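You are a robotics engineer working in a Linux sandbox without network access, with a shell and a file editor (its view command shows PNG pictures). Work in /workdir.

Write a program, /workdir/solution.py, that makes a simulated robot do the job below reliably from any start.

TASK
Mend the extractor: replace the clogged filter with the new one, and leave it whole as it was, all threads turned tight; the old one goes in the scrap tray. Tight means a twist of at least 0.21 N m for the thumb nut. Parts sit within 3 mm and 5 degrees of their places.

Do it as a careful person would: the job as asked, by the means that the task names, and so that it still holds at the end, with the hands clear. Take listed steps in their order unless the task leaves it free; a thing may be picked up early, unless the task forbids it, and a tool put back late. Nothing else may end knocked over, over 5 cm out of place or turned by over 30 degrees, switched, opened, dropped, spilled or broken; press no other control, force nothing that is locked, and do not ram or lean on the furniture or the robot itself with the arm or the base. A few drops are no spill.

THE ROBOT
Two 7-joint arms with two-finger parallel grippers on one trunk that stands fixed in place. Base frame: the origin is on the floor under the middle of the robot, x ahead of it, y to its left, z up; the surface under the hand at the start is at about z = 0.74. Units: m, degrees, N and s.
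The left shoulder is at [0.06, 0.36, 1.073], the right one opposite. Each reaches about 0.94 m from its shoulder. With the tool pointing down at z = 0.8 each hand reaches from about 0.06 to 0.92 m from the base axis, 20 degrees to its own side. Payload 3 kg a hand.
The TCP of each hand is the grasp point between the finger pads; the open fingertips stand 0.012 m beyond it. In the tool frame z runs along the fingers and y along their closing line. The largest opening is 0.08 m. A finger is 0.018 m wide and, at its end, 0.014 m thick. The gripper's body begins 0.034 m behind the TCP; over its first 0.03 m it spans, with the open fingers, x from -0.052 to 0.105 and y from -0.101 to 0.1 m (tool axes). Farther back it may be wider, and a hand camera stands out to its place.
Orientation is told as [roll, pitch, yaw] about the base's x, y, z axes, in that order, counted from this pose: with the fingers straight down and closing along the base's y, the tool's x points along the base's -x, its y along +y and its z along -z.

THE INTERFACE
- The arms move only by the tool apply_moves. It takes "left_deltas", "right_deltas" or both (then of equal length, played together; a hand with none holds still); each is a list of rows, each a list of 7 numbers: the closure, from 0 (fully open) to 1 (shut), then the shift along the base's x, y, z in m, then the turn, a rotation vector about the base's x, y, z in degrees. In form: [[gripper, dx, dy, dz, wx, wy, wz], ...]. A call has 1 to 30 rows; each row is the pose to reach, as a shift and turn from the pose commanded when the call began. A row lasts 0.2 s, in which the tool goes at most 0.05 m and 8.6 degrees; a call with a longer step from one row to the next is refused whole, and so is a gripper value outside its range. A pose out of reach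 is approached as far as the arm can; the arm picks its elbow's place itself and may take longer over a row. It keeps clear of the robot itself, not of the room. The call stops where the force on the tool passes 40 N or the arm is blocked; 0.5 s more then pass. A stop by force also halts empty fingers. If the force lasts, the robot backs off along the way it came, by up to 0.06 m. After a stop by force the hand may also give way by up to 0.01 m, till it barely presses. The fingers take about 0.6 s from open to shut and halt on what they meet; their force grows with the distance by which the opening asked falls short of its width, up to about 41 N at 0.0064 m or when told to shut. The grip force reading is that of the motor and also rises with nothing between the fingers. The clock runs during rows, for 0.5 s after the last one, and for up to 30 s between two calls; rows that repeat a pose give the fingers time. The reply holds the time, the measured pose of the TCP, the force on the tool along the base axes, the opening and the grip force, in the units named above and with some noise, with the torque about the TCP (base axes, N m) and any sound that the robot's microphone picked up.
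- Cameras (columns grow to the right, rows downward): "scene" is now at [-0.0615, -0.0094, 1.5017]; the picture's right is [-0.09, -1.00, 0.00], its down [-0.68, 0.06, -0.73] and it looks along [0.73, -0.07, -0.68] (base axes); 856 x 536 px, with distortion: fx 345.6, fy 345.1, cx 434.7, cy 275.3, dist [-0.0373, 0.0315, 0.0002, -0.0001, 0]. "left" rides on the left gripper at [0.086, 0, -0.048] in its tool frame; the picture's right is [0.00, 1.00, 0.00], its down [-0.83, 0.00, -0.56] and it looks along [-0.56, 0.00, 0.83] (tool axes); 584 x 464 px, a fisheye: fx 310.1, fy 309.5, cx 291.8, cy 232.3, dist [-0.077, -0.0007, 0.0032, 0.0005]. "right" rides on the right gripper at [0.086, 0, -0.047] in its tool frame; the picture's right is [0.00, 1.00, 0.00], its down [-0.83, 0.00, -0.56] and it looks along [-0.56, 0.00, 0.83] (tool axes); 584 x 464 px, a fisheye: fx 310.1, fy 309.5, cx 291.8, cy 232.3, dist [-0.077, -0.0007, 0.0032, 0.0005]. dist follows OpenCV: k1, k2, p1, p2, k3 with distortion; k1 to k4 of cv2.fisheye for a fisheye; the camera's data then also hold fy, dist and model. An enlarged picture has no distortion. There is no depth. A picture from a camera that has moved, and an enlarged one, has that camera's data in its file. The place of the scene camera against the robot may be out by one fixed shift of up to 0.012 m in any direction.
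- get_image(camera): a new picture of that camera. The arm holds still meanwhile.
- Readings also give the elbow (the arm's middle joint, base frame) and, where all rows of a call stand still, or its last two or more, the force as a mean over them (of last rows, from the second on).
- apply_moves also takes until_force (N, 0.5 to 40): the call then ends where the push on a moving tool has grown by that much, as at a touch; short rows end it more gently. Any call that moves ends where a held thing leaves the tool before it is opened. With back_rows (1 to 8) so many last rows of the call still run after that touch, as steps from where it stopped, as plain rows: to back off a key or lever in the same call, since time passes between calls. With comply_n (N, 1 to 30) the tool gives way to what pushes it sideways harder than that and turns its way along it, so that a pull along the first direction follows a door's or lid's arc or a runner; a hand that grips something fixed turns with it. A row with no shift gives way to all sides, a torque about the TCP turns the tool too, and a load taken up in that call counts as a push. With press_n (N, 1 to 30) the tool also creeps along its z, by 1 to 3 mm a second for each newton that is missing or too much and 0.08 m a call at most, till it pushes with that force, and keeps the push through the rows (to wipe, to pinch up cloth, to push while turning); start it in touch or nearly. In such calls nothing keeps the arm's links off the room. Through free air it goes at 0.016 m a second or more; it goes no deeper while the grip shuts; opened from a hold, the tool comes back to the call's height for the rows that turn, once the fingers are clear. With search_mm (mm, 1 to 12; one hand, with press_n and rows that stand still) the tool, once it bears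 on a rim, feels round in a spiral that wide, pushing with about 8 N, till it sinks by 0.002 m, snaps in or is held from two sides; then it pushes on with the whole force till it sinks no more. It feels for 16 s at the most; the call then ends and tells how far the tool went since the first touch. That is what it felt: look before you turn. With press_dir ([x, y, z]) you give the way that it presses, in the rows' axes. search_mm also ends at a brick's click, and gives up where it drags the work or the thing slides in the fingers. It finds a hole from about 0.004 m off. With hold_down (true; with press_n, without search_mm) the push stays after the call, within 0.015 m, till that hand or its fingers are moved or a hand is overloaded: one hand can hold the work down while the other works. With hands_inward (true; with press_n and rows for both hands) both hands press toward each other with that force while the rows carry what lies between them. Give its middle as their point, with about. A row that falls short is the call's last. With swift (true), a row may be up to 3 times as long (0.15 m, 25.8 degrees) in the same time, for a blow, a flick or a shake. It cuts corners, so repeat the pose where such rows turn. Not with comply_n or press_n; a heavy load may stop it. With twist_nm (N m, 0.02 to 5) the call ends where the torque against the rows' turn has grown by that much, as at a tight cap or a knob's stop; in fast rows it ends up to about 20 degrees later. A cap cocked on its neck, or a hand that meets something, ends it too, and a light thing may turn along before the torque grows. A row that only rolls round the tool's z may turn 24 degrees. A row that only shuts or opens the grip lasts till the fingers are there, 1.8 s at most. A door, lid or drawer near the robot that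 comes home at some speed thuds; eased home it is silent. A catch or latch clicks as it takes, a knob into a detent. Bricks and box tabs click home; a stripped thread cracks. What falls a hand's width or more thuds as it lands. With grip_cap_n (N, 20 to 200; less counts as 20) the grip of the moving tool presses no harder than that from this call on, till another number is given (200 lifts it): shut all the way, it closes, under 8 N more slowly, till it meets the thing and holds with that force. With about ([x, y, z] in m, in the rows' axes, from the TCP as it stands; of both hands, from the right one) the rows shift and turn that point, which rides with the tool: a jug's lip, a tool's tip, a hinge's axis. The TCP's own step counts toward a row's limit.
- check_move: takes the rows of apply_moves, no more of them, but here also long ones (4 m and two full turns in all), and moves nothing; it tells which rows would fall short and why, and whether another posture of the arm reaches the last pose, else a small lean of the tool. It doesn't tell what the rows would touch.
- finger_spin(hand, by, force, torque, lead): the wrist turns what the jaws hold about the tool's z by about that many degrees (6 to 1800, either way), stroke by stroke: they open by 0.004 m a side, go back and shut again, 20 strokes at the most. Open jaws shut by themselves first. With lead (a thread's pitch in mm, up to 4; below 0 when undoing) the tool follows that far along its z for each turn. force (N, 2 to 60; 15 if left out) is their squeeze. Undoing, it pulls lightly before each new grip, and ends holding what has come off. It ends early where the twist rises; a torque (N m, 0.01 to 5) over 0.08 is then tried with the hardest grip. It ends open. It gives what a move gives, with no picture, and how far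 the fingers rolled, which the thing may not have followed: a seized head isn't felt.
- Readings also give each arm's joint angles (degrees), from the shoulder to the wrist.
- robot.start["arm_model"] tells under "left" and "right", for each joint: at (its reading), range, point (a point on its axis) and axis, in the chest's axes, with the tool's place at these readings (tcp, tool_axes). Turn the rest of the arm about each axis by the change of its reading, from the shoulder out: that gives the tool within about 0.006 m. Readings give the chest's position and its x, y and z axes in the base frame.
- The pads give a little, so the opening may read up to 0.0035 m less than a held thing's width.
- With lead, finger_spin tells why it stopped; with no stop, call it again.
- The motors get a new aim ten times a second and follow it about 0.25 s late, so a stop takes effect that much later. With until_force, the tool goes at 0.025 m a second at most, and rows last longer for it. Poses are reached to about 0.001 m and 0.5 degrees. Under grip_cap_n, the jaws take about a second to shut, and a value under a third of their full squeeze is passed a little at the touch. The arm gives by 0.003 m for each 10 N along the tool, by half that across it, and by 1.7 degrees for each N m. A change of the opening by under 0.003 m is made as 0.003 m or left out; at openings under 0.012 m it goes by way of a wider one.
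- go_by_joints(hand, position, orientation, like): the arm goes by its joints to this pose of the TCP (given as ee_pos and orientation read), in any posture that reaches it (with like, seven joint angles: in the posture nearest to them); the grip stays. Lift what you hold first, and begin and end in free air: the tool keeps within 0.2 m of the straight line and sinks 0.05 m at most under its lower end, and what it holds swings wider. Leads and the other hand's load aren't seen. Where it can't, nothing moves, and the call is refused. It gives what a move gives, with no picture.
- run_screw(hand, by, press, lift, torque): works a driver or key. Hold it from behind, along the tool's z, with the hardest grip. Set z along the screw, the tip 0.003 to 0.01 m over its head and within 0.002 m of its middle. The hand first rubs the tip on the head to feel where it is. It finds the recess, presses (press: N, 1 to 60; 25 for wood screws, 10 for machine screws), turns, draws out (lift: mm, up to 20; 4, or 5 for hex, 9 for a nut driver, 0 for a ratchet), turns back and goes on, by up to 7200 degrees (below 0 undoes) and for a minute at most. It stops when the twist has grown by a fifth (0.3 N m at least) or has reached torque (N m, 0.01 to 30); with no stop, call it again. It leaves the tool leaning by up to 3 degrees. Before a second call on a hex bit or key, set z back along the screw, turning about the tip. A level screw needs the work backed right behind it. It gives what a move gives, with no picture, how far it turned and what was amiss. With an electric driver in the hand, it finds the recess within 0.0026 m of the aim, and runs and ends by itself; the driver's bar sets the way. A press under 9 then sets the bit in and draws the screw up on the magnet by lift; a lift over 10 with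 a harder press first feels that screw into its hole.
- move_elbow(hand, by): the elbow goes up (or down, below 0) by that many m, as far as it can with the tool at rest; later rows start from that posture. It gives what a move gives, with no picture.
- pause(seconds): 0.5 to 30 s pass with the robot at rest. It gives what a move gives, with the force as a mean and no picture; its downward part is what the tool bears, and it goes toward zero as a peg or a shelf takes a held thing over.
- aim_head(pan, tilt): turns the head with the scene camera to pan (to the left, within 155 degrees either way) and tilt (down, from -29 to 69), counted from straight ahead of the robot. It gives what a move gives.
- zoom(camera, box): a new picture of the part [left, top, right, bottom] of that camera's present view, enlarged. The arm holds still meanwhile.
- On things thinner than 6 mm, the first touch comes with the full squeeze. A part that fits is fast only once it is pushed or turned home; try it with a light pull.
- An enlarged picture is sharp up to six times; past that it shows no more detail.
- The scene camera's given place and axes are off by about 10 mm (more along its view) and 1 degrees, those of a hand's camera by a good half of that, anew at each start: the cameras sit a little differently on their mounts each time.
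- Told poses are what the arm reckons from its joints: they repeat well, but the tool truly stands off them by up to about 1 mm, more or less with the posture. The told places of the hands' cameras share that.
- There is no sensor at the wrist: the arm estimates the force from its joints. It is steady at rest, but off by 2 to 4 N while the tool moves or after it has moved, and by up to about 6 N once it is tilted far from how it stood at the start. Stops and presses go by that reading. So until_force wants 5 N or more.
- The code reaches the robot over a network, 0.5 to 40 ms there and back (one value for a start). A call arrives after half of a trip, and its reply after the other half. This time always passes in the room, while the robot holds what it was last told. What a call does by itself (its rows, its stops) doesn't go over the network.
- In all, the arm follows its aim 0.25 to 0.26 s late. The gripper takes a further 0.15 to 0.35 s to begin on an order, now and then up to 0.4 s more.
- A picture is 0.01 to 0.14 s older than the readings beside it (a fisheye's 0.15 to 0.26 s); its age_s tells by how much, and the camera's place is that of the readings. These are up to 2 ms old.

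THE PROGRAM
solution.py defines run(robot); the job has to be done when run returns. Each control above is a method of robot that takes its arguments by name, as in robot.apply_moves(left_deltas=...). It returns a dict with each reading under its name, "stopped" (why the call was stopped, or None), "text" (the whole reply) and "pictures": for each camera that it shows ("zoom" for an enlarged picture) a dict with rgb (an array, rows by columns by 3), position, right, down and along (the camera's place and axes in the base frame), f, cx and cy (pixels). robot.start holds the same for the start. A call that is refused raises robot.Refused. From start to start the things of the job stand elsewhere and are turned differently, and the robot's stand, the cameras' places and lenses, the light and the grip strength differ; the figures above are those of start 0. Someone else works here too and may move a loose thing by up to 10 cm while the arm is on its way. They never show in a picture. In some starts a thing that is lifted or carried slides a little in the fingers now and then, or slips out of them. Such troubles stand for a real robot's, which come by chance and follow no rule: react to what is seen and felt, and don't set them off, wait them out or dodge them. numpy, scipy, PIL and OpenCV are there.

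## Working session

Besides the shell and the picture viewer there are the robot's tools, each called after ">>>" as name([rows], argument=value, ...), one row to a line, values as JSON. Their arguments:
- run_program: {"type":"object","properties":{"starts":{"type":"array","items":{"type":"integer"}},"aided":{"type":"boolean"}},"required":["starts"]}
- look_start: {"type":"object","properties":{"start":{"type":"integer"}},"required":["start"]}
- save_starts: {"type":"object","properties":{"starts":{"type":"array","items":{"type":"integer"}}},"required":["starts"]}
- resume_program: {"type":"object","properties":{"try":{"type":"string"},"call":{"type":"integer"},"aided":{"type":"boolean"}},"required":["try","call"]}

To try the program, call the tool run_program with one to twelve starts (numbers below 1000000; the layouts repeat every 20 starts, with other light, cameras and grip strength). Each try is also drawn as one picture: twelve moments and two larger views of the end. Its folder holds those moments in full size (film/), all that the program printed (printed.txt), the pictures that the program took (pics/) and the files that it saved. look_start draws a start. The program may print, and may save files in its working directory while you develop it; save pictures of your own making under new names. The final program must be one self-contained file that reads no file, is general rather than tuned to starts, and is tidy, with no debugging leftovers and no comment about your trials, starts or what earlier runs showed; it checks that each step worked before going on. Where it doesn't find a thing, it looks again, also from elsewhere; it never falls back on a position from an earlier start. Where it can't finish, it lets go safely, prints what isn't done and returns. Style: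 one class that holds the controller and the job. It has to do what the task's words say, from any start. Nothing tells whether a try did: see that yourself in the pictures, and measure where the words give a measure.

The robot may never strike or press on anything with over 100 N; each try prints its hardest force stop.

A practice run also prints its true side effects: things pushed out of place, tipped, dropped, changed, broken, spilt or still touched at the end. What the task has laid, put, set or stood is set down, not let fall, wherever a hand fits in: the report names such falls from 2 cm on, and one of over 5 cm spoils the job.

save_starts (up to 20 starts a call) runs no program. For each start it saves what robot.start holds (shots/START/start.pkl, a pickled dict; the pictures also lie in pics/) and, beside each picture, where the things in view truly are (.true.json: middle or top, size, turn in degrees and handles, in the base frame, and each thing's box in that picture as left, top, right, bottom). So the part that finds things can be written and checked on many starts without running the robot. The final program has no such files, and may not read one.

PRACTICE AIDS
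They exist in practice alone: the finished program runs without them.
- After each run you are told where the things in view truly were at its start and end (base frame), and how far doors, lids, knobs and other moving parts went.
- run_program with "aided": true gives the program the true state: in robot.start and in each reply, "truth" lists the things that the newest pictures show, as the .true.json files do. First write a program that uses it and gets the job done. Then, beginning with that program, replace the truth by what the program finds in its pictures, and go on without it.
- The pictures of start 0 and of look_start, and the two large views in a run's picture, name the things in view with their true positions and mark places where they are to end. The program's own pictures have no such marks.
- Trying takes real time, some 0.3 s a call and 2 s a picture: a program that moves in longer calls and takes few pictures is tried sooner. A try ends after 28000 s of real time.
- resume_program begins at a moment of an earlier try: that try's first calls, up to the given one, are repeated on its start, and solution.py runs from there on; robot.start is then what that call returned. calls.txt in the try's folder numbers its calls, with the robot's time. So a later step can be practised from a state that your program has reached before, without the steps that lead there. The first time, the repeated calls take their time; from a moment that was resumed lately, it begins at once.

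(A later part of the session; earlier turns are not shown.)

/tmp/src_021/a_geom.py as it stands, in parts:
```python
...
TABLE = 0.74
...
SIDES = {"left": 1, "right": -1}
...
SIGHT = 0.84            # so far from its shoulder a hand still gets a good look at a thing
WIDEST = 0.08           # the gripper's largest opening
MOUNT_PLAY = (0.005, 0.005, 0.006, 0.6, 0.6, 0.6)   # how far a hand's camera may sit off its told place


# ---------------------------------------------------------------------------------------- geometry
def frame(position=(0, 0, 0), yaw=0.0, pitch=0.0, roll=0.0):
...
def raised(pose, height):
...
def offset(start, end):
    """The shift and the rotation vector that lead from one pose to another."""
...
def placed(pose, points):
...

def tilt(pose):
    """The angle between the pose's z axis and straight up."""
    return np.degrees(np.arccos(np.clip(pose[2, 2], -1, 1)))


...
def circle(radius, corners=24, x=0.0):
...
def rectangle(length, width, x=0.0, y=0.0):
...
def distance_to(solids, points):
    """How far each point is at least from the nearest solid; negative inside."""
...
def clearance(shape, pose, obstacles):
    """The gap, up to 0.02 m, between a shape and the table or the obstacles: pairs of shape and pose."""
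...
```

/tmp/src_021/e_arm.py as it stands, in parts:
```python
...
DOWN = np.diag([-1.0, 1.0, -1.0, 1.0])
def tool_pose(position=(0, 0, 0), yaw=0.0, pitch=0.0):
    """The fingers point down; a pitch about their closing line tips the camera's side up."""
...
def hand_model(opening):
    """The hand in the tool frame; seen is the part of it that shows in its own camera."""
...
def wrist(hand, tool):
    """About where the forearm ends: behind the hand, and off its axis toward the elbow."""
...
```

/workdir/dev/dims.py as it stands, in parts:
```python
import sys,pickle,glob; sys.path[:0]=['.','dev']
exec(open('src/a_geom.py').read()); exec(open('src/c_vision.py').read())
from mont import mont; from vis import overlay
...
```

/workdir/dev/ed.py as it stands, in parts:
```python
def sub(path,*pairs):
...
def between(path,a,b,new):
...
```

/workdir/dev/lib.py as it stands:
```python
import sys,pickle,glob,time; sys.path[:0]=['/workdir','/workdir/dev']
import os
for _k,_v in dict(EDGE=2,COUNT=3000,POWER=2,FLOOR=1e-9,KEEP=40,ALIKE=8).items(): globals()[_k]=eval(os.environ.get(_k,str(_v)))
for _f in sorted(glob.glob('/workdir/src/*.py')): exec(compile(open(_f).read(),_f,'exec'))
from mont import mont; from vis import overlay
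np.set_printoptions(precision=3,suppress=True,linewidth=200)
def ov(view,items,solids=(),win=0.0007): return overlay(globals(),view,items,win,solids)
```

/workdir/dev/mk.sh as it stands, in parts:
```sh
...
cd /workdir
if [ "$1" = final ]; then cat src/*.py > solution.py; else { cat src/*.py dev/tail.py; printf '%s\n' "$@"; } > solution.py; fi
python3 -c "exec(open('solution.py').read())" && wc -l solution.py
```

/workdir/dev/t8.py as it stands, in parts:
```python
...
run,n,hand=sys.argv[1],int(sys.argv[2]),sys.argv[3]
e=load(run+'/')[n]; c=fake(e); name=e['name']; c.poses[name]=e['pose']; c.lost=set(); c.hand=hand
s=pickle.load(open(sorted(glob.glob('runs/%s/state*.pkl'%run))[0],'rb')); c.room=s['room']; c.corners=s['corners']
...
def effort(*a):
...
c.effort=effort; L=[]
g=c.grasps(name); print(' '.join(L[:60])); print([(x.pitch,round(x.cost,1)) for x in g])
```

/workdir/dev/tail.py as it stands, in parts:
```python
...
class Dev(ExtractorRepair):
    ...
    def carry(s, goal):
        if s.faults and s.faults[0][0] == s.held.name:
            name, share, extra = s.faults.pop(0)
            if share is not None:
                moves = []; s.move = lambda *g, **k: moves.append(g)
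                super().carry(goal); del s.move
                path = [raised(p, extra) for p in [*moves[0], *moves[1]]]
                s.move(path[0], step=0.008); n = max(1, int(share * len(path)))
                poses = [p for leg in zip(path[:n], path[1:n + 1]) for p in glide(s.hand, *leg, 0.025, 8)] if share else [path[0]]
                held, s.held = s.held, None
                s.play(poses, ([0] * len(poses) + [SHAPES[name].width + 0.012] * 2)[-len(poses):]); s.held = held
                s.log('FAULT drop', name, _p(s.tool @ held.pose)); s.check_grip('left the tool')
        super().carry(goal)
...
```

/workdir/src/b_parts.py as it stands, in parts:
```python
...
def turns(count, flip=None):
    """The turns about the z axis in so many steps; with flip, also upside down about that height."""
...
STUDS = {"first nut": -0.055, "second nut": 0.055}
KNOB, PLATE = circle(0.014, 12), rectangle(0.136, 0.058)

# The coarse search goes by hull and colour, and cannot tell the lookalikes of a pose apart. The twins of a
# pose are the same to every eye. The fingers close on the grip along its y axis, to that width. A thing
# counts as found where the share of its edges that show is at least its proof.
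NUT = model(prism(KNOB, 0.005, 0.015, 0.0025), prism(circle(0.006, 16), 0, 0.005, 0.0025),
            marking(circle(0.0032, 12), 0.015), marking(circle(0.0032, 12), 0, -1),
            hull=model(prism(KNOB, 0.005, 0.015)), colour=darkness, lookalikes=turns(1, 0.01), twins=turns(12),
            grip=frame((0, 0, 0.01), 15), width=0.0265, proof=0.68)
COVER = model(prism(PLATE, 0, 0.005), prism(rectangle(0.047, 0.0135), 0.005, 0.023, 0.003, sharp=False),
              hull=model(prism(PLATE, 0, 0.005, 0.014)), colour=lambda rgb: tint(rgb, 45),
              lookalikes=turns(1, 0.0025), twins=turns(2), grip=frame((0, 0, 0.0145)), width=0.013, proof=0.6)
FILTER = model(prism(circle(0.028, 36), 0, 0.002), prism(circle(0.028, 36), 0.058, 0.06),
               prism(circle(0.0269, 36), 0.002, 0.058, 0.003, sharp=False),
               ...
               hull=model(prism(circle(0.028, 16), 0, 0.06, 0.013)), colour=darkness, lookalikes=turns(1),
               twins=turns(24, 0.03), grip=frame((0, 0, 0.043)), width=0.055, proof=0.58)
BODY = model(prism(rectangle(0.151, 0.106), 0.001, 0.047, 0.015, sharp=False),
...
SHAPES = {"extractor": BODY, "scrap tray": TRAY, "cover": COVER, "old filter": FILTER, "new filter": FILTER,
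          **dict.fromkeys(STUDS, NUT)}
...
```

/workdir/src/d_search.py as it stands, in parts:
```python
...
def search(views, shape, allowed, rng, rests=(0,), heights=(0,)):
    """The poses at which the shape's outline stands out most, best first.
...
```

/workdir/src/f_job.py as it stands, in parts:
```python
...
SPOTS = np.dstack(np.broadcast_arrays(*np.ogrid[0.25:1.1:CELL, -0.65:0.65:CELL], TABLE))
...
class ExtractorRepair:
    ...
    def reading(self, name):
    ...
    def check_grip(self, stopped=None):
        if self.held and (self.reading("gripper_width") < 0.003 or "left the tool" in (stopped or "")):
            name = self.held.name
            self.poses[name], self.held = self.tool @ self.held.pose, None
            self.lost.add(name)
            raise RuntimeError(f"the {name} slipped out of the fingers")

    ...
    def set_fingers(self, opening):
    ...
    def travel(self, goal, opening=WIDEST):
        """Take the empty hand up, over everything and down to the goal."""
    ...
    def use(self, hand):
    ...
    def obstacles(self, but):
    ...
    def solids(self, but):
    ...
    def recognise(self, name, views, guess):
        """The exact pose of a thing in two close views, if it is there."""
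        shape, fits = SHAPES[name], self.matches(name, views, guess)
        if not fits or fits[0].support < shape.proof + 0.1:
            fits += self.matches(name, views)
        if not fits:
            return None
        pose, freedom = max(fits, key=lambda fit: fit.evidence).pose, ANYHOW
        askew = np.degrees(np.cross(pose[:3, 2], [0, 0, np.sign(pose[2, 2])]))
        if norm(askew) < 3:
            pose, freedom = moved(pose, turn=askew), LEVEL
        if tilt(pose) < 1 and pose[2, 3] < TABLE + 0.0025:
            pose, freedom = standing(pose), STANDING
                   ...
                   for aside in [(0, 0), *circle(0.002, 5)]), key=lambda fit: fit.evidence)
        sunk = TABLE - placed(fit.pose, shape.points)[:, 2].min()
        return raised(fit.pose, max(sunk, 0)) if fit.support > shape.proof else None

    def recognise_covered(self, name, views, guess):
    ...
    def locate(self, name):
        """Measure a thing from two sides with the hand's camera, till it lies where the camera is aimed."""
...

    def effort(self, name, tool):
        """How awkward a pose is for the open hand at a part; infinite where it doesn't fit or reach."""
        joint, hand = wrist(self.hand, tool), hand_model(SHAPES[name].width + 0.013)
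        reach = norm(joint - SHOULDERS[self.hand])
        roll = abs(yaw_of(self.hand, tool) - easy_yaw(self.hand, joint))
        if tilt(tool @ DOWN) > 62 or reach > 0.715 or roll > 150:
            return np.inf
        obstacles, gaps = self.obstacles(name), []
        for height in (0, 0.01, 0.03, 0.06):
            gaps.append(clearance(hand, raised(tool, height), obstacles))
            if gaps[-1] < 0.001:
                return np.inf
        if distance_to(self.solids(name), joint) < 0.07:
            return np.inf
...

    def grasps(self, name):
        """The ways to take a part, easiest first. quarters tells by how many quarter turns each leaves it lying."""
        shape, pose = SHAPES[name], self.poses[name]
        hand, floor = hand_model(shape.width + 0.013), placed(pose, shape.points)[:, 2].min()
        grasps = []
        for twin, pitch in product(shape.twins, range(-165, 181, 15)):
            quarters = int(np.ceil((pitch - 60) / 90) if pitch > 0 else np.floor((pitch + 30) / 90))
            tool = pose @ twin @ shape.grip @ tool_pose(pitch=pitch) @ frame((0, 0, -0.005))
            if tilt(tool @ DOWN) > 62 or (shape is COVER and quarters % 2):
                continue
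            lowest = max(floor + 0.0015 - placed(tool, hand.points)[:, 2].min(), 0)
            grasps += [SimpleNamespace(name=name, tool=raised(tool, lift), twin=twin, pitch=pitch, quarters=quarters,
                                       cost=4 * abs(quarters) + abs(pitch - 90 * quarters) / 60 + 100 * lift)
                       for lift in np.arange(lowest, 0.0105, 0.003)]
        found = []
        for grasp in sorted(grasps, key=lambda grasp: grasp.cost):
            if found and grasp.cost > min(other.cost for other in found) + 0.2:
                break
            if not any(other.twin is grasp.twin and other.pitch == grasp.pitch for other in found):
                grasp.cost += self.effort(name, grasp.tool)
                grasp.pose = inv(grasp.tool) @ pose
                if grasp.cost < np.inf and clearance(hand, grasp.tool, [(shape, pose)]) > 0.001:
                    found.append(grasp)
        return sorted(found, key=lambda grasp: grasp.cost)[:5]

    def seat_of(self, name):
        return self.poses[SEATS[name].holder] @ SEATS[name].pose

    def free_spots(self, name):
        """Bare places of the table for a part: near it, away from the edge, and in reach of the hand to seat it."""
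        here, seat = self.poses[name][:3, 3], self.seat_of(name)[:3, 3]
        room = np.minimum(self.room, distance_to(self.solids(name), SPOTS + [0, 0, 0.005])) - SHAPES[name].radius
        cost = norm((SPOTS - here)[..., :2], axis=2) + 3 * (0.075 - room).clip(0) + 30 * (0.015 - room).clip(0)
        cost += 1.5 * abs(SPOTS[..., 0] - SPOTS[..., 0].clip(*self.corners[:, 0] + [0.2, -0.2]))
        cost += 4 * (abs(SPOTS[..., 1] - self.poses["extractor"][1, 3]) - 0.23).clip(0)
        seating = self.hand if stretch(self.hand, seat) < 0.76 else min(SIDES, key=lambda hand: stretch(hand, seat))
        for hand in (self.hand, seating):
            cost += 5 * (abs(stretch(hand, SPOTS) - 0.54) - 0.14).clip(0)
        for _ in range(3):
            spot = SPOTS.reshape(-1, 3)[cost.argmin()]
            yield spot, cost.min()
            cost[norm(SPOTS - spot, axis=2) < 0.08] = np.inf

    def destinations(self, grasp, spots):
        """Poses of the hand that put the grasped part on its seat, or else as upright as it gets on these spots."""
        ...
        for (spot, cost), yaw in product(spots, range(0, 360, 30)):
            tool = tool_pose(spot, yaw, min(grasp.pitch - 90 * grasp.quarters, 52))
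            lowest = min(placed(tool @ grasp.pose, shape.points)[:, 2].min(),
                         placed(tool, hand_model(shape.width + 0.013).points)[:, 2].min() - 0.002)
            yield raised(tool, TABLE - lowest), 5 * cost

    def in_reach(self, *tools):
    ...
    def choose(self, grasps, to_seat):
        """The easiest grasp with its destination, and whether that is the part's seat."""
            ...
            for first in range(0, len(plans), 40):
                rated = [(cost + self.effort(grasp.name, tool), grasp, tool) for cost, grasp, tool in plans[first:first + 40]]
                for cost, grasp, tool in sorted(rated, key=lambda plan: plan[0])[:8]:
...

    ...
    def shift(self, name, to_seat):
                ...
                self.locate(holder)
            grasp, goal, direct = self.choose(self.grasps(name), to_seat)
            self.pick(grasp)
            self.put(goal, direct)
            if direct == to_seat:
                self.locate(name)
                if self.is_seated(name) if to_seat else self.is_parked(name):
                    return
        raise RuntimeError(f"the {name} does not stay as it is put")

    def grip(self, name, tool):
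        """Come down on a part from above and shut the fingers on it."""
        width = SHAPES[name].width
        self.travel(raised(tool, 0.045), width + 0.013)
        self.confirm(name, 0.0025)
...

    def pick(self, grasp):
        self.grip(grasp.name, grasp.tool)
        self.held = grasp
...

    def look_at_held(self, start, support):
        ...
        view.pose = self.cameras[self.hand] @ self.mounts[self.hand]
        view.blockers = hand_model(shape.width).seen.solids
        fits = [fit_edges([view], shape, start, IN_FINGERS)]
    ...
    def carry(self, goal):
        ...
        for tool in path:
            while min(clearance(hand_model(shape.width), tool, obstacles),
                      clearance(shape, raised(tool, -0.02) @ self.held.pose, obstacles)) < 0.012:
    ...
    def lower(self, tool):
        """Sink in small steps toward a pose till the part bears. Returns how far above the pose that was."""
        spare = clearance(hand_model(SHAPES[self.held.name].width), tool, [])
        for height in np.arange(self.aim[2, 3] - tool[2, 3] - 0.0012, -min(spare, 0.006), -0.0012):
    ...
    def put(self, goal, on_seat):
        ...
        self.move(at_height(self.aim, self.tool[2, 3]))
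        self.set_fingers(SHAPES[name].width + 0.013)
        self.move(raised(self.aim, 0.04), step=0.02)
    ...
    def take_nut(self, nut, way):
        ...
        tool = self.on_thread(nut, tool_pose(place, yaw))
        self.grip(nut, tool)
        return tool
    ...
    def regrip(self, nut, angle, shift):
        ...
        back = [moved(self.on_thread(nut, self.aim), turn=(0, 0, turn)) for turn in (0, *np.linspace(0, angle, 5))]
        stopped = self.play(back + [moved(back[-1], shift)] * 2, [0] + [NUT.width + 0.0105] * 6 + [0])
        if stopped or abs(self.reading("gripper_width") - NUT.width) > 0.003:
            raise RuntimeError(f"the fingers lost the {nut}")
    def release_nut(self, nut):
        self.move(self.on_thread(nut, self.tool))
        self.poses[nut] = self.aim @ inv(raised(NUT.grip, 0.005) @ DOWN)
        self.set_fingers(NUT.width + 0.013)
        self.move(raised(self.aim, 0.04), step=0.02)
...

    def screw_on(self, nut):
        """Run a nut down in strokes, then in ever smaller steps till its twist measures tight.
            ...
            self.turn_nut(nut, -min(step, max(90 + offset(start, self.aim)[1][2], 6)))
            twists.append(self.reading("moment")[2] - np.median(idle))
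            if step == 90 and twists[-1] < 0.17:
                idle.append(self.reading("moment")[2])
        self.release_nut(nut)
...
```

```bash
cd /workdir; python3 - <<'E'
import sys; sys.path.insert(0,'dev')
from ed import *
sub('src/a_geom.py','''def tilt(pose):''','''def off_route(points, start, end):
    """How far each point is from the straight way between two places, seen from above."""
    way, offsets = (end - start)[:2], (points - start)[..., :2]
    return norm(offsets - np.clip(offsets @ way / (way @ way + 1e-9), 0, 1)[..., None] * way, axis=-1)


def tilt(pose):''','''WIDEST = 0.08           # the gripper's largest opening
''','''WIDEST = 0.08           # the gripper's largest opening
SLACK = 0.013           # so much wider than a part the fingers open
GIVE = 1.7              # the degrees by which the arm gives for each N m
''')
sub('src/b_parts.py',
'''The fingers close on the grip along its y axis, to that width. A thing
# counts''','''The grips go by their width; the fingers close along a grip's y axis.
# A thing counts''',
'''KNOB, PLATE = circle(0.014, 12), rectangle(0.136, 0.058)
''','''KNOB, PLATE = circle(0.014, 12), rectangle(0.136, 0.058)
NUT_WIDTH = 0.0265
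''',
'''grip=frame((0, 0, 0.01), 15), width=0.0265,''','''grips={NUT_WIDTH: frame((0, 0, 0.01), 15)},''',
'''twins=turns(2), grip=frame((0, 0, 0.0145)), width=0.013, proof=0.6)''','''twins=turns(2),
              grips={0.013: frame((0, 0, 0.0145)), 0.0465: frame((0, -0.007, 0.018), 90)}, proof=0.6)''',
'''grip=frame((0, 0, 0.043)), width=0.055,''','''grips={0.055: frame((0, 0, 0.043))},''')
between('src/f_job.py','    def grasps(self','    def seat_of','''    def grasps(self, name):
        """The easiest ways to take a part. quarters tells by how many quarter turns each leaves it lying."""
        shape, pose = SHAPES[name], self.poses[name]
        floor, grasps = placed(pose, shape.points)[:, 2].min(), []
        for (rank, width), twin, pitch in product(enumerate(shape.grips), shape.twins, range(-165, 181, 15)):
            tool = pose @ twin @ shape.grips[width] @ tool_pose(pitch=pitch) @ frame((0, 0, -0.005))
            if tilt(tool @ DOWN) < 62:
                quarters = 0 if shape is COVER else (pitch + (29 if pitch > 0 else 30)) // 90
                lowest = max(floor + 0.0015 - placed(tool, hand_model(width + SLACK).points)[:, 2].min(), 0)
                cost = 4 * abs(quarters) + abs(pitch - 90 * quarters) / 60 + 2 * rank
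                grasps += [SimpleNamespace(name=name, width=width, twin=twin, pitch=pitch, quarters=quarters,
                                           tool=raised(tool, lift), kind=len(grasps), cost=cost + 100 * lift)
                           for lift in np.arange(lowest, 0.0105, 0.003)]
        found = []
        for grasp in sorted(grasps, key=lambda grasp: grasp.cost):
            if found and grasp.cost > min(other.cost for other in found) + 0.2:
                break
            if all(other.kind != grasp.kind for other in found):
                grasp.cost += self.effort(grasp, grasp.tool)
                grasp.pose = inv(grasp.tool) @ pose
                if (grasp.cost < np.inf and clearance(hand_model(grasp.width + SLACK), grasp.tool, [(shape, pose)]) > 0.001
                        and self.in_reach(grasp.tool)):
                    found.append(grasp)
        return sorted(found, key=lambda grasp: grasp.cost)[:5]

''')
between('src/f_job.py','    def free_spots(self','        seating = ','''    def free_spots(self, name):
        """Bare places of the table for a part: near it, away from the edge, and in reach of the hand to seat it.

        A part that has to be righted needs more room, and a nut keeps off the ways of the larger parts.
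        """
        here, seat, middle = self.poses[name][:3, 3], self.seat_of(name)[:3, 3], self.poses["extractor"][:3, 3]
        room = np.minimum(self.room, distance_to(self.solids(name), SPOTS + [0, 0, 0.005]))
        spare = room - SHAPES[name].radius
        cost = norm((SPOTS - here)[..., :2], axis=2) + 3 * (0.075 - spare).clip(0) + 30 * (0.015 - spare).clip(0)
        cost += 8 * (0.135 - room).clip(0) * (tilt(self.poses[name]) > 45)
        cost += 1.5 * abs(SPOTS[..., 0] - SPOTS[..., 0].clip(*self.corners[:, 0] + [0.2, -0.2]))
        cost += 4 * (abs(SPOTS[..., 1] - middle[1]) - 0.23).clip(0)
        if name in STUDS:
            for end in (next(self.free_spots("cover"))[0], self.poses["scrap tray"][:3, 3], self.poses["new filter"][:3, 3]):
                cost += 2 * (0.12 - off_route(SPOTS, middle, end)).clip(0)
''')
sub('src/f_job.py',
'''    def effort(self, name, tool):
        """How awkward a pose is for the open hand at a part; infinite where it doesn't fit or reach."""
        joint, hand = wrist(self.hand, tool), hand_model(SHAPES[name].width + 0.013)
''','''    def effort(self, grasp, tool):
        """How awkward a pose is for the hand, opened for a grasp; infinite where it doesn't fit or reach."""
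        joint, hand = wrist(self.hand, tool), hand_model(grasp.width + SLACK)
''',
'''        if tilt(tool @ DOWN) > 62 or reach > 0.715''','''        if reach > 0.715''',
'''obstacles, gaps = self.obstacles(name), []''','''obstacles, gaps = self.obstacles(grasp.name), []''',
'''distance_to(self.solids(name), joint)''','''distance_to(self.solids(grasp.name), joint)''',
'''min(grasp.pitch - 90 * grasp.quarters, 52))''','''np.clip(grasp.pitch - 90 * grasp.quarters, -30, 52))''',
'''placed(tool, hand_model(shape.width + 0.013).points)[:, 2].min() - 0.002)''','''placed(tool, hand_model(grasp.width + SLACK).points)[:, 2].min() - 0.002)''',
'''self.effort(grasp.name, tool), grasp''','''self.effort(grasp, tool), grasp''',
'''            grasp, goal, direct = self.choose(self.grasps(name), to_seat)
''','''            try:
                grasp, goal, direct = self.choose(self.grasps(name), to_seat)
            except RuntimeError:
                self.use(next(hand for hand in SIDES if hand != self.hand))
                self.locate(name)
                grasp, goal, direct = self.choose(self.grasps(name), to_seat=False)
''',
'''    def grip(self, name, tool):''','''    def grip(self, name, tool, width):''',
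'''        width = SHAPES[name].width
        self.travel(raised(tool, 0.045), width + 0.013)''','''        self.travel(raised(tool, 0.045), width + SLACK)''',
'''self.grip(grasp.name, grasp.tool)''','''self.grip(grasp.name, grasp.tool, grasp.width)''',
'''hand_model(shape.width).seen.solids''','''hand_model(self.held.width).seen.solids''',
'''clearance(hand_model(shape.width), tool''','''clearance(hand_model(self.held.width), tool''',
'''hand_model(SHAPES[self.held.name].width)''','''hand_model(self.held.width)''',
'''        name = self.held.name
        seat, asides''','''        name, width = self.held.name, self.held.width
        seat, asides''',
'''self.set_fingers(SHAPES[name].width + 0.013)''','''self.set_fingers(width + SLACK)''',
'''self.grip(nut, tool)''','''self.grip(nut, tool, NUT_WIDTH)''',
'''[NUT.width + 0.0105]''','''[NUT_WIDTH + 0.8 * SLACK]''','''- NUT.width) > 0.003''','''- NUT_WIDTH) > 0.003''',
'''raised(NUT.grip, 0.005)''','''raised(NUT.grips[NUT_WIDTH], 0.005)''','''NUT.width + 0.013''','''NUT_WIDTH + SLACK''',
'''        sunk = TABLE - placed(fit.pose, shape.points)[:, 2].min()
        return raised(fit.pose, max(sunk, 0)) if fit.support > shape.proof else None
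''','''        if fit.support < shape.proof or clearance(shape, fit.pose, self.obstacles(name)) > 0.011 and tilt(fit.pose) > 1:
            return None
        return raised(fit.pose, max(TABLE - placed(fit.pose, shape.points)[:, 2].min(), 0))
''',
'''    def screw_on(self, nut):''','''    def twist(self):
        """The twist against tightening, as the mean of what the arm reports and what its give tells."""
        return (self.reading("moment")[2] + offset(self.aim, self.tool)[1][2] / GIVE) / 2

    def screw_on(self, nut):''',
'''twists.append(self.reading("moment")[2] - np.median(idle))''','''twists.append(self.twist() - np.median(idle))''',
'''idle.append(self.reading("moment")[2])''','''idle.append(self.twist())''')
sub('dev/tail.py','SHAPES[name].width + 0.012','held.width + 0.012')
sub('dev/t8.py',"c.hand=hand","c.hand=hand; c.in_reach=lambda *a: True","print([(x.pitch,round(x.cost,1)) for x in g])","print([(x.pitch,x.width,round(float(x.cost),1)) for x in g]); print(list(c.free_spots(name)))\nif g: r=c.choose(g,False); print(r[0].tool[:3,3],r[1][:3,3],tilt(r[1]))","L[:60]","L[:12]")
E
python3 dev/t8.py 023_start408 36 left; python3 dev/t8.py 023_start408 36 right; python3 dev/t8.py 023_start400 40 left;  python3 dev/t8.py 023_start415 36 left; python3 dev/t8.py 023_start410 81 left
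```

```text
{'extractor': array([0.645, 0.017, 0.74 ]), 'old filter': array([0.645, 0.017, 0.788]), 'cover': array([0.466, 0.006, 0.762]), 'first nut': array([ 0.49 , -0.089,  0.74 ]), 'second nut': array([0.47 , 0.035, 0.74 ]), 'scrap tray': array([ 0.577, -0.282,  0.734]), 'new filter': array([0.635, 0.089, 0.746])}
10/50:inf 10/35:inf 10/50:inf 10/20:inf 10/35:inf 10/50:inf 9/5:inf 10/20:inf 10/35:inf 10/50:inf -170/10:inf 9/5:inf
[]
[(array([ 0.41 , -0.175,  0.74 ]), np.float64(0.7455845002603496)), (array([0.41, 0.13, 0.74]), np.float64(0.7482840350584615)), (array([ 0.4  , -0.045,  0.74 ]), np.float64(0.9080200074027088))]
{'extractor': array([0.645, 0.017, 0.74 ]), 'old filter': array([0.645, 0.017, 0.788]), 'cover': array([0.466, 0.006, 0.762]), 'first nut': array([ 0.49 , -0.089,  0.74 ]), 'second nut': array([0.47 , 0.035, 0.74 ]), 'scrap tray': array([ 0.577, -0.282,  0.734]), 'new filter': array([0.635, 0.089, 0.746])}
10/50:inf 10/35:inf 10/50:inf 10/20:inf 10/35:inf 10/50:inf 9/5:inf 10/20:inf 10/35:inf 10/50:inf -170/10:inf 9/5:inf
[]
[(array([0.41, 0.13, 0.74]), np.float64(0.7482840350584615)), (array([ 0.415, -0.175,  0.74 ]), np.float64(0.751950025856543)), (array([ 0.4  , -0.045,  0.74 ]), np.float64(0.9080200074027088))]
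{'extractor': array([0.768, 0.026, 0.74 ]), 'old filter': array([0.768, 0.026, 0.788]), 'cover': array([0.659, 0.043, 0.74 ]), 'first nut': array([0.64 , 0.085, 0.74 ]), 'second nut': array([ 0.64 , -0.075,  0.74 ]), 'scrap tray': array([ 0.668, -0.217,  0.736]), 'new filter': array([0.678, 0.228, 0.746])}
-180/0:inf -180/0:inf -112/15:inf 68/15:inf 68/15:inf -112/15:inf -180/0:inf -180/0:inf -112/30:inf 68/30:inf 68/30:inf -112/30:inf
[(0, 0.0465, 3.0), (15, 0.0465, 3.4), (-15, 0.0465, 3.7), (-30, 0.0465, 3.9), (30, 0.0465, 4.1)]
[(array([0.57 , 0.005, 0.74 ]), np.float64(0.3774664133390932)), (array([ 0.54, -0.07,  0.74]), np.float64(0.6412929897896635)), (array([0.54, 0.08, 0.74]), np.float64(0.6855883265175577))]
[0.652 0.045 0.763] [0.576 0.001 0.74 ] 0.0
{'extractor': array([0.543, 0.06 , 0.74 ]), 'old filter': array([0.543, 0.06 , 0.788]), 'cover': array([0.543, 0.06 , 0.848]), 'first nut': array([ 0.478, -0.122,  0.74 ]), 'second nut': array([ 0.53 , -0.081,  0.756]), 'scrap tray': array([ 0.646, -0.173,  0.726]), 'new filter': array([0.595, 0.261, 0.748])}
-30/30:2.2 -60/30:inf 150/30:inf 120/30:inf 0/30:inf -90/30:inf -180/30:inf 90/30:inf 30/30:inf -120/30:inf -150/30:1.6 60/30:inf
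[(150, 0.0265, 7.3), (150, 0.0265, 7.9)]
[(array([ 0.43, -0.06,  0.74]), np.float64(0.9718734649993822)), (array([ 0.44, -0.2 ,  0.74]), np.float64(0.9851092863078094)), (array([ 0.525, -0.085,  0.74 ]), np.float64(1.0261166702633004))]
[ 0.528 -0.082  0.757] [ 0.439 -0.201  0.756] 98.00000000000001
{'extractor': array([0.509, 0.084, 0.74 ]), 'old filter': array([ 0.631, -0.186,  0.743]), 'cover': array([0.509, 0.085, 0.848]), 'first nut': array([ 0.554, -0.054,  0.756]), 'second nut': array([0.543, 0.037, 0.74 ]), 'scrap tray': array([ 0.632, -0.187,  0.74 ]), 'new filter': array([0.508, 0.085, 0.788])}
-119/26:inf -153/26:inf 58/34:inf 31/34:inf -85/27:inf 173/27:inf 85/33:inf 4/33:inf -54/29:inf 142/29:inf 113/32:inf -24/31:inf
[(-165, 0.0265, 9.5), (-165, 0.0265, 9.6), (165, 0.0265, 10.3), (165, 0.0265, 10.4), (-150, 0.0265, 10.5)]
[(array([ 0.46 , -0.145,  0.74 ]), np.float64(0.7570062369880466)), (array([ 0.605, -0.04 ,  0.74 ]), np.float64(0.9570955499833802)), (array([ 0.435, -0.065,  0.74 ]), np.float64(1.0438304199650703))]
[ 0.553 -0.055  0.755] [ 0.461 -0.144  0.757] 179.99999914622634
```

```bash
cd /workdir; awk '$1>=190 && $1<=760' runs/023_start410/trace.txt | grep "==\|FAULT\|nut #\|   !\|plan" | cut -c1-150 | grep -v confirm; awk '$1>=1346 && $1<=1420' runs/023_start410/trace.txt | cut -c1-150 | head -12
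```

```text
 192  275.2 l   recog second nut #18 [537.9 42.8 853.8 y-60.0 t0.0] d[0.5 0.1 0.8] [['0.95/142', '0.61/201']] 0.2s
 259  410.8 l == bring second nut False
 273  428.0 l   recog second nut #21 [539.2 38.7 859.7 y-31.1 t0.0] d[-1.1  4.2  0.7] [['0.97/142', '0.61/198']] 0.2s
 275  428.0 l   plan pitch 0 q 0 from [539.2 38.7 874.7 y-76.1 t0.0] to [485.0 -145.0 755.0 y-90.0 t0.0] table 0.3s
 285  442.6 l FAULT drop second nut [505.0 -75.3 809.3 y-39.6 t0.2]
 293  451.8 l   wide second nut #24 ['[505.0 -61.9 743.2 y20.6 t39.4]0.88', '[499.4 -57.4 738.8 y142.7 t3.1]0.86']
 299  460.3 l   recog second nut #25 [504.0 -60.7 744.0 y17.8 t33.1] d[-0.9  1.2  0.8] [['0.96/145', '0.63/200']] 0.2s
 301  460.3 l   plan pitch 30 q 0 from [498.3 -58.4 762.9 y-58.0 t15.5] to [590.0 -45.0 759.1 y-60.0 t30.0] table 0.3s
 343  505.0 l   recog second nut #29 [587.6 -40.3 740.0 y-44.5 t0.0] d[ 1.2  0.8 -1. ] [['0.97/145', '0.62/200']] 0.2s
 344  505.0 l == bring cover False
 359  519.1 l   plan pitch 0 q 0 from [510.1 83.8 868.1 y-56.8 t0.0] to [460.0 -155.0 759.5 y-60.0 t0.0] table 0.2s
 375  539.8 l FAULT drop cover [473.4 -88.2 790.0 y-59.1 t0.4]
 392  559.9 l   plan pitch 0 q 0 from [472.1 -79.4 759.5 y-54.0 t0.0] to [460.0 -155.0 759.5 y-60.0 t0.0] table 0.3s
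 437  605.4 l == bring old filter True
 468  643.8 r   plan pitch 0 q 0 from [508.4 84.2 835.5 y91.9 t0.0] to [631.9 -187.2 792.0 y84.1 t0.0] direct 0.1s
 481  663.6 r FAULT drop old filter [537.5 19.4 897.3 y-59.6 t0.3]
 504  688.9 r   plan pitch 0 q 0 from [440.6 -51.8 788.0 y71.3 t0.0] to [631.8 -187.0 792.0 y69.1 t0.0] direct 0.1s
 549  736.7 r == bring new filter True
 567  757.3 l   plan pitch 0 q 0 from [563.8 279.7 792.2 y-60.0 t0.0] to [508.4 83.9 836.0 y-56.8 t0.0] direct 0.1s
 610  803.7 l == bring cover True
 617  811.7 l FAULT shift extractor [ 36.2 -84.5   0. ] ['new filter']
 631  832.2 l   plan pitch 0 q 0 from [460.5 -155.7 759.5 y-60.2 t0.0] to [508.7 84.3 867.5 y-57.3 t0.0] direct 0.0s
 649  852.4 l    ! stopped in row 5 (left hand): the held thing left the tool; the commanded pose is now the measured one
 672  879.2 l   plan pitch 0 q 0 from [459.8 -156.9 759.5 y-62.7 t0.0] to [508.5 84.1 867.5 y-57.0 t0.0] direct 0.0s
 729  935.3 l == bring first nut True
 735  942.7 l   recog first nut #74 None  [[], ['0.71/132', '0.69/132', '0.70/82']] 2.4s
 743  954.0 l   wide first nut #75 ['[562.6 -45.4 752.5 y95.6 t170.4]0.73', '[596.1 -41.0 738.2 y155.4 t30.7]0.82']
 749  963.2 l   recog first nut #76 [561.0 -44.9 755.2 y-70.5 t180.0] d[-1.6  0.5  2.7] [['0.77/204', '0.90/145'], ['0.80/196', '0.94/141', '0.94/141'
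 758  973.2 l   plan pitch -165 q -2 from [562.2 -45.5 755.6 y-25.5 t15.0] to [555.0 -55.0 755.9 y-30.0 t15.0] table 0.4s
1346 1604.1 l   located first nut err [ 0.6 -0.9  0.3] true yaw 33.0 tilt 0
1346 1604.1 l == bring second nut True
1352 1611.1 l   recog cover #143 [508.5 84.3 848.4 y-56.9 t0.0] d[-0.3  0.   0.4] [['0.91/294', '0.93/190']] 0.2s
1353 1611.1 l   located extractor err [ 1.4 -0.7 -0.3] true yaw -56.0 tilt 0
1360 1619.0 l   recog second nut #144 None  [[], []] 1.4s
1366 1627.2 l   wide second nut #145 ['[548.9 -52.6 753.7 y-102.5 t167.6]0.82', '[551.7 -55.1 753.6 y-20.2 t173.7]0.78']
1373 1636.9 l   recog second nut #146 [551.0 -51.6 740.0 y104.7 t0.0] d[  2.1   1.  -13.7] [['0.76/197', '0.82/142'], ['0.91/145', '0.78/196', '0.90/1
1374 1636.9 l   located second nut err [1.  1.4 0.5] true yaw -135.0 tilt 180
1374 1636.9 l FAULT shift extractor [50.1 23.4  0. ] ['new filter', 'cover', 'first nut']
1381 1647.2 l   recog cover #147 [508.1 85.0 848.8 y-56.9 t0.0] d[-50.5 -22.7   0.8] [[], ['0.88/324', '0.88/324', '0.94/220']] 2.4s
1387 1656.3 l   recog cover #148 [508.4 84.8 848.8 y-57.2 t0.0] d[ 0.6 -0.1  0.8] [['0.89/295', '0.93/191']] 0.1s
1388 1656.3 l   located extractor err [ 1.1 -0.5 -0.3] true yaw -56.0 tilt 0
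```

```bash
cd /workdir; cat > dev/t11.py <<'E'
import re,glob,numpy as np,collections
R=collections.defaultdict(list)
for f in sorted(glob.glob('runs/02*/trace.txt')):
    L=open(f).read().split('\n')
    for a,b in zip(L,L[1:]):
        m=re.search(r"recog \w+ nut #(\d+) \[.*?\[\[(.*?)\]",a); e=re.search(r'located .* nut err \[(.*?)\].* tilt (\d+)',b)
        if not m: continue
        t=int(e.group(2)) if e else (0 if '022' in f else None)
        s=sorted((int(n),float(x)) for x,n in re.findall(r"'(\d\.\d\d)/(\d+)",m.group(2)))
        if t in (0,180) and len(s)==2 and s[1][0]-s[0][0]>30 and s[0][1]>0.8: R[t].append(round(s[1][1]*(s[1][0]+4)-s[0][1]*(s[0][0]+4)))
for k,v in R.items(): v.sort(); print(k,len(v),v if k else (np.percentile(v,[5,50,95]),v[-15:]))
E
python3 dev/t11.py; python3 dev/show.py 4 0.6 023_start410:146,76 022_start319:75 023_start415:36
```

```text
0 453 (array([-21. , -11. ,   9.4]), [13, 13, 13, 13, 13, 14, 15, 16, 17, 17, 17, 17, 18, 19, 21])
180 33 [19, 22, 22, 22, 23, 23, 25, 25, 25, 25, 25, 26, 26, 27, 27, 27, 29, 30, 30, 31, 31, 31, 32, 32, 33, 33, 33, 35, 35, 36, 37, 38, 39]
```

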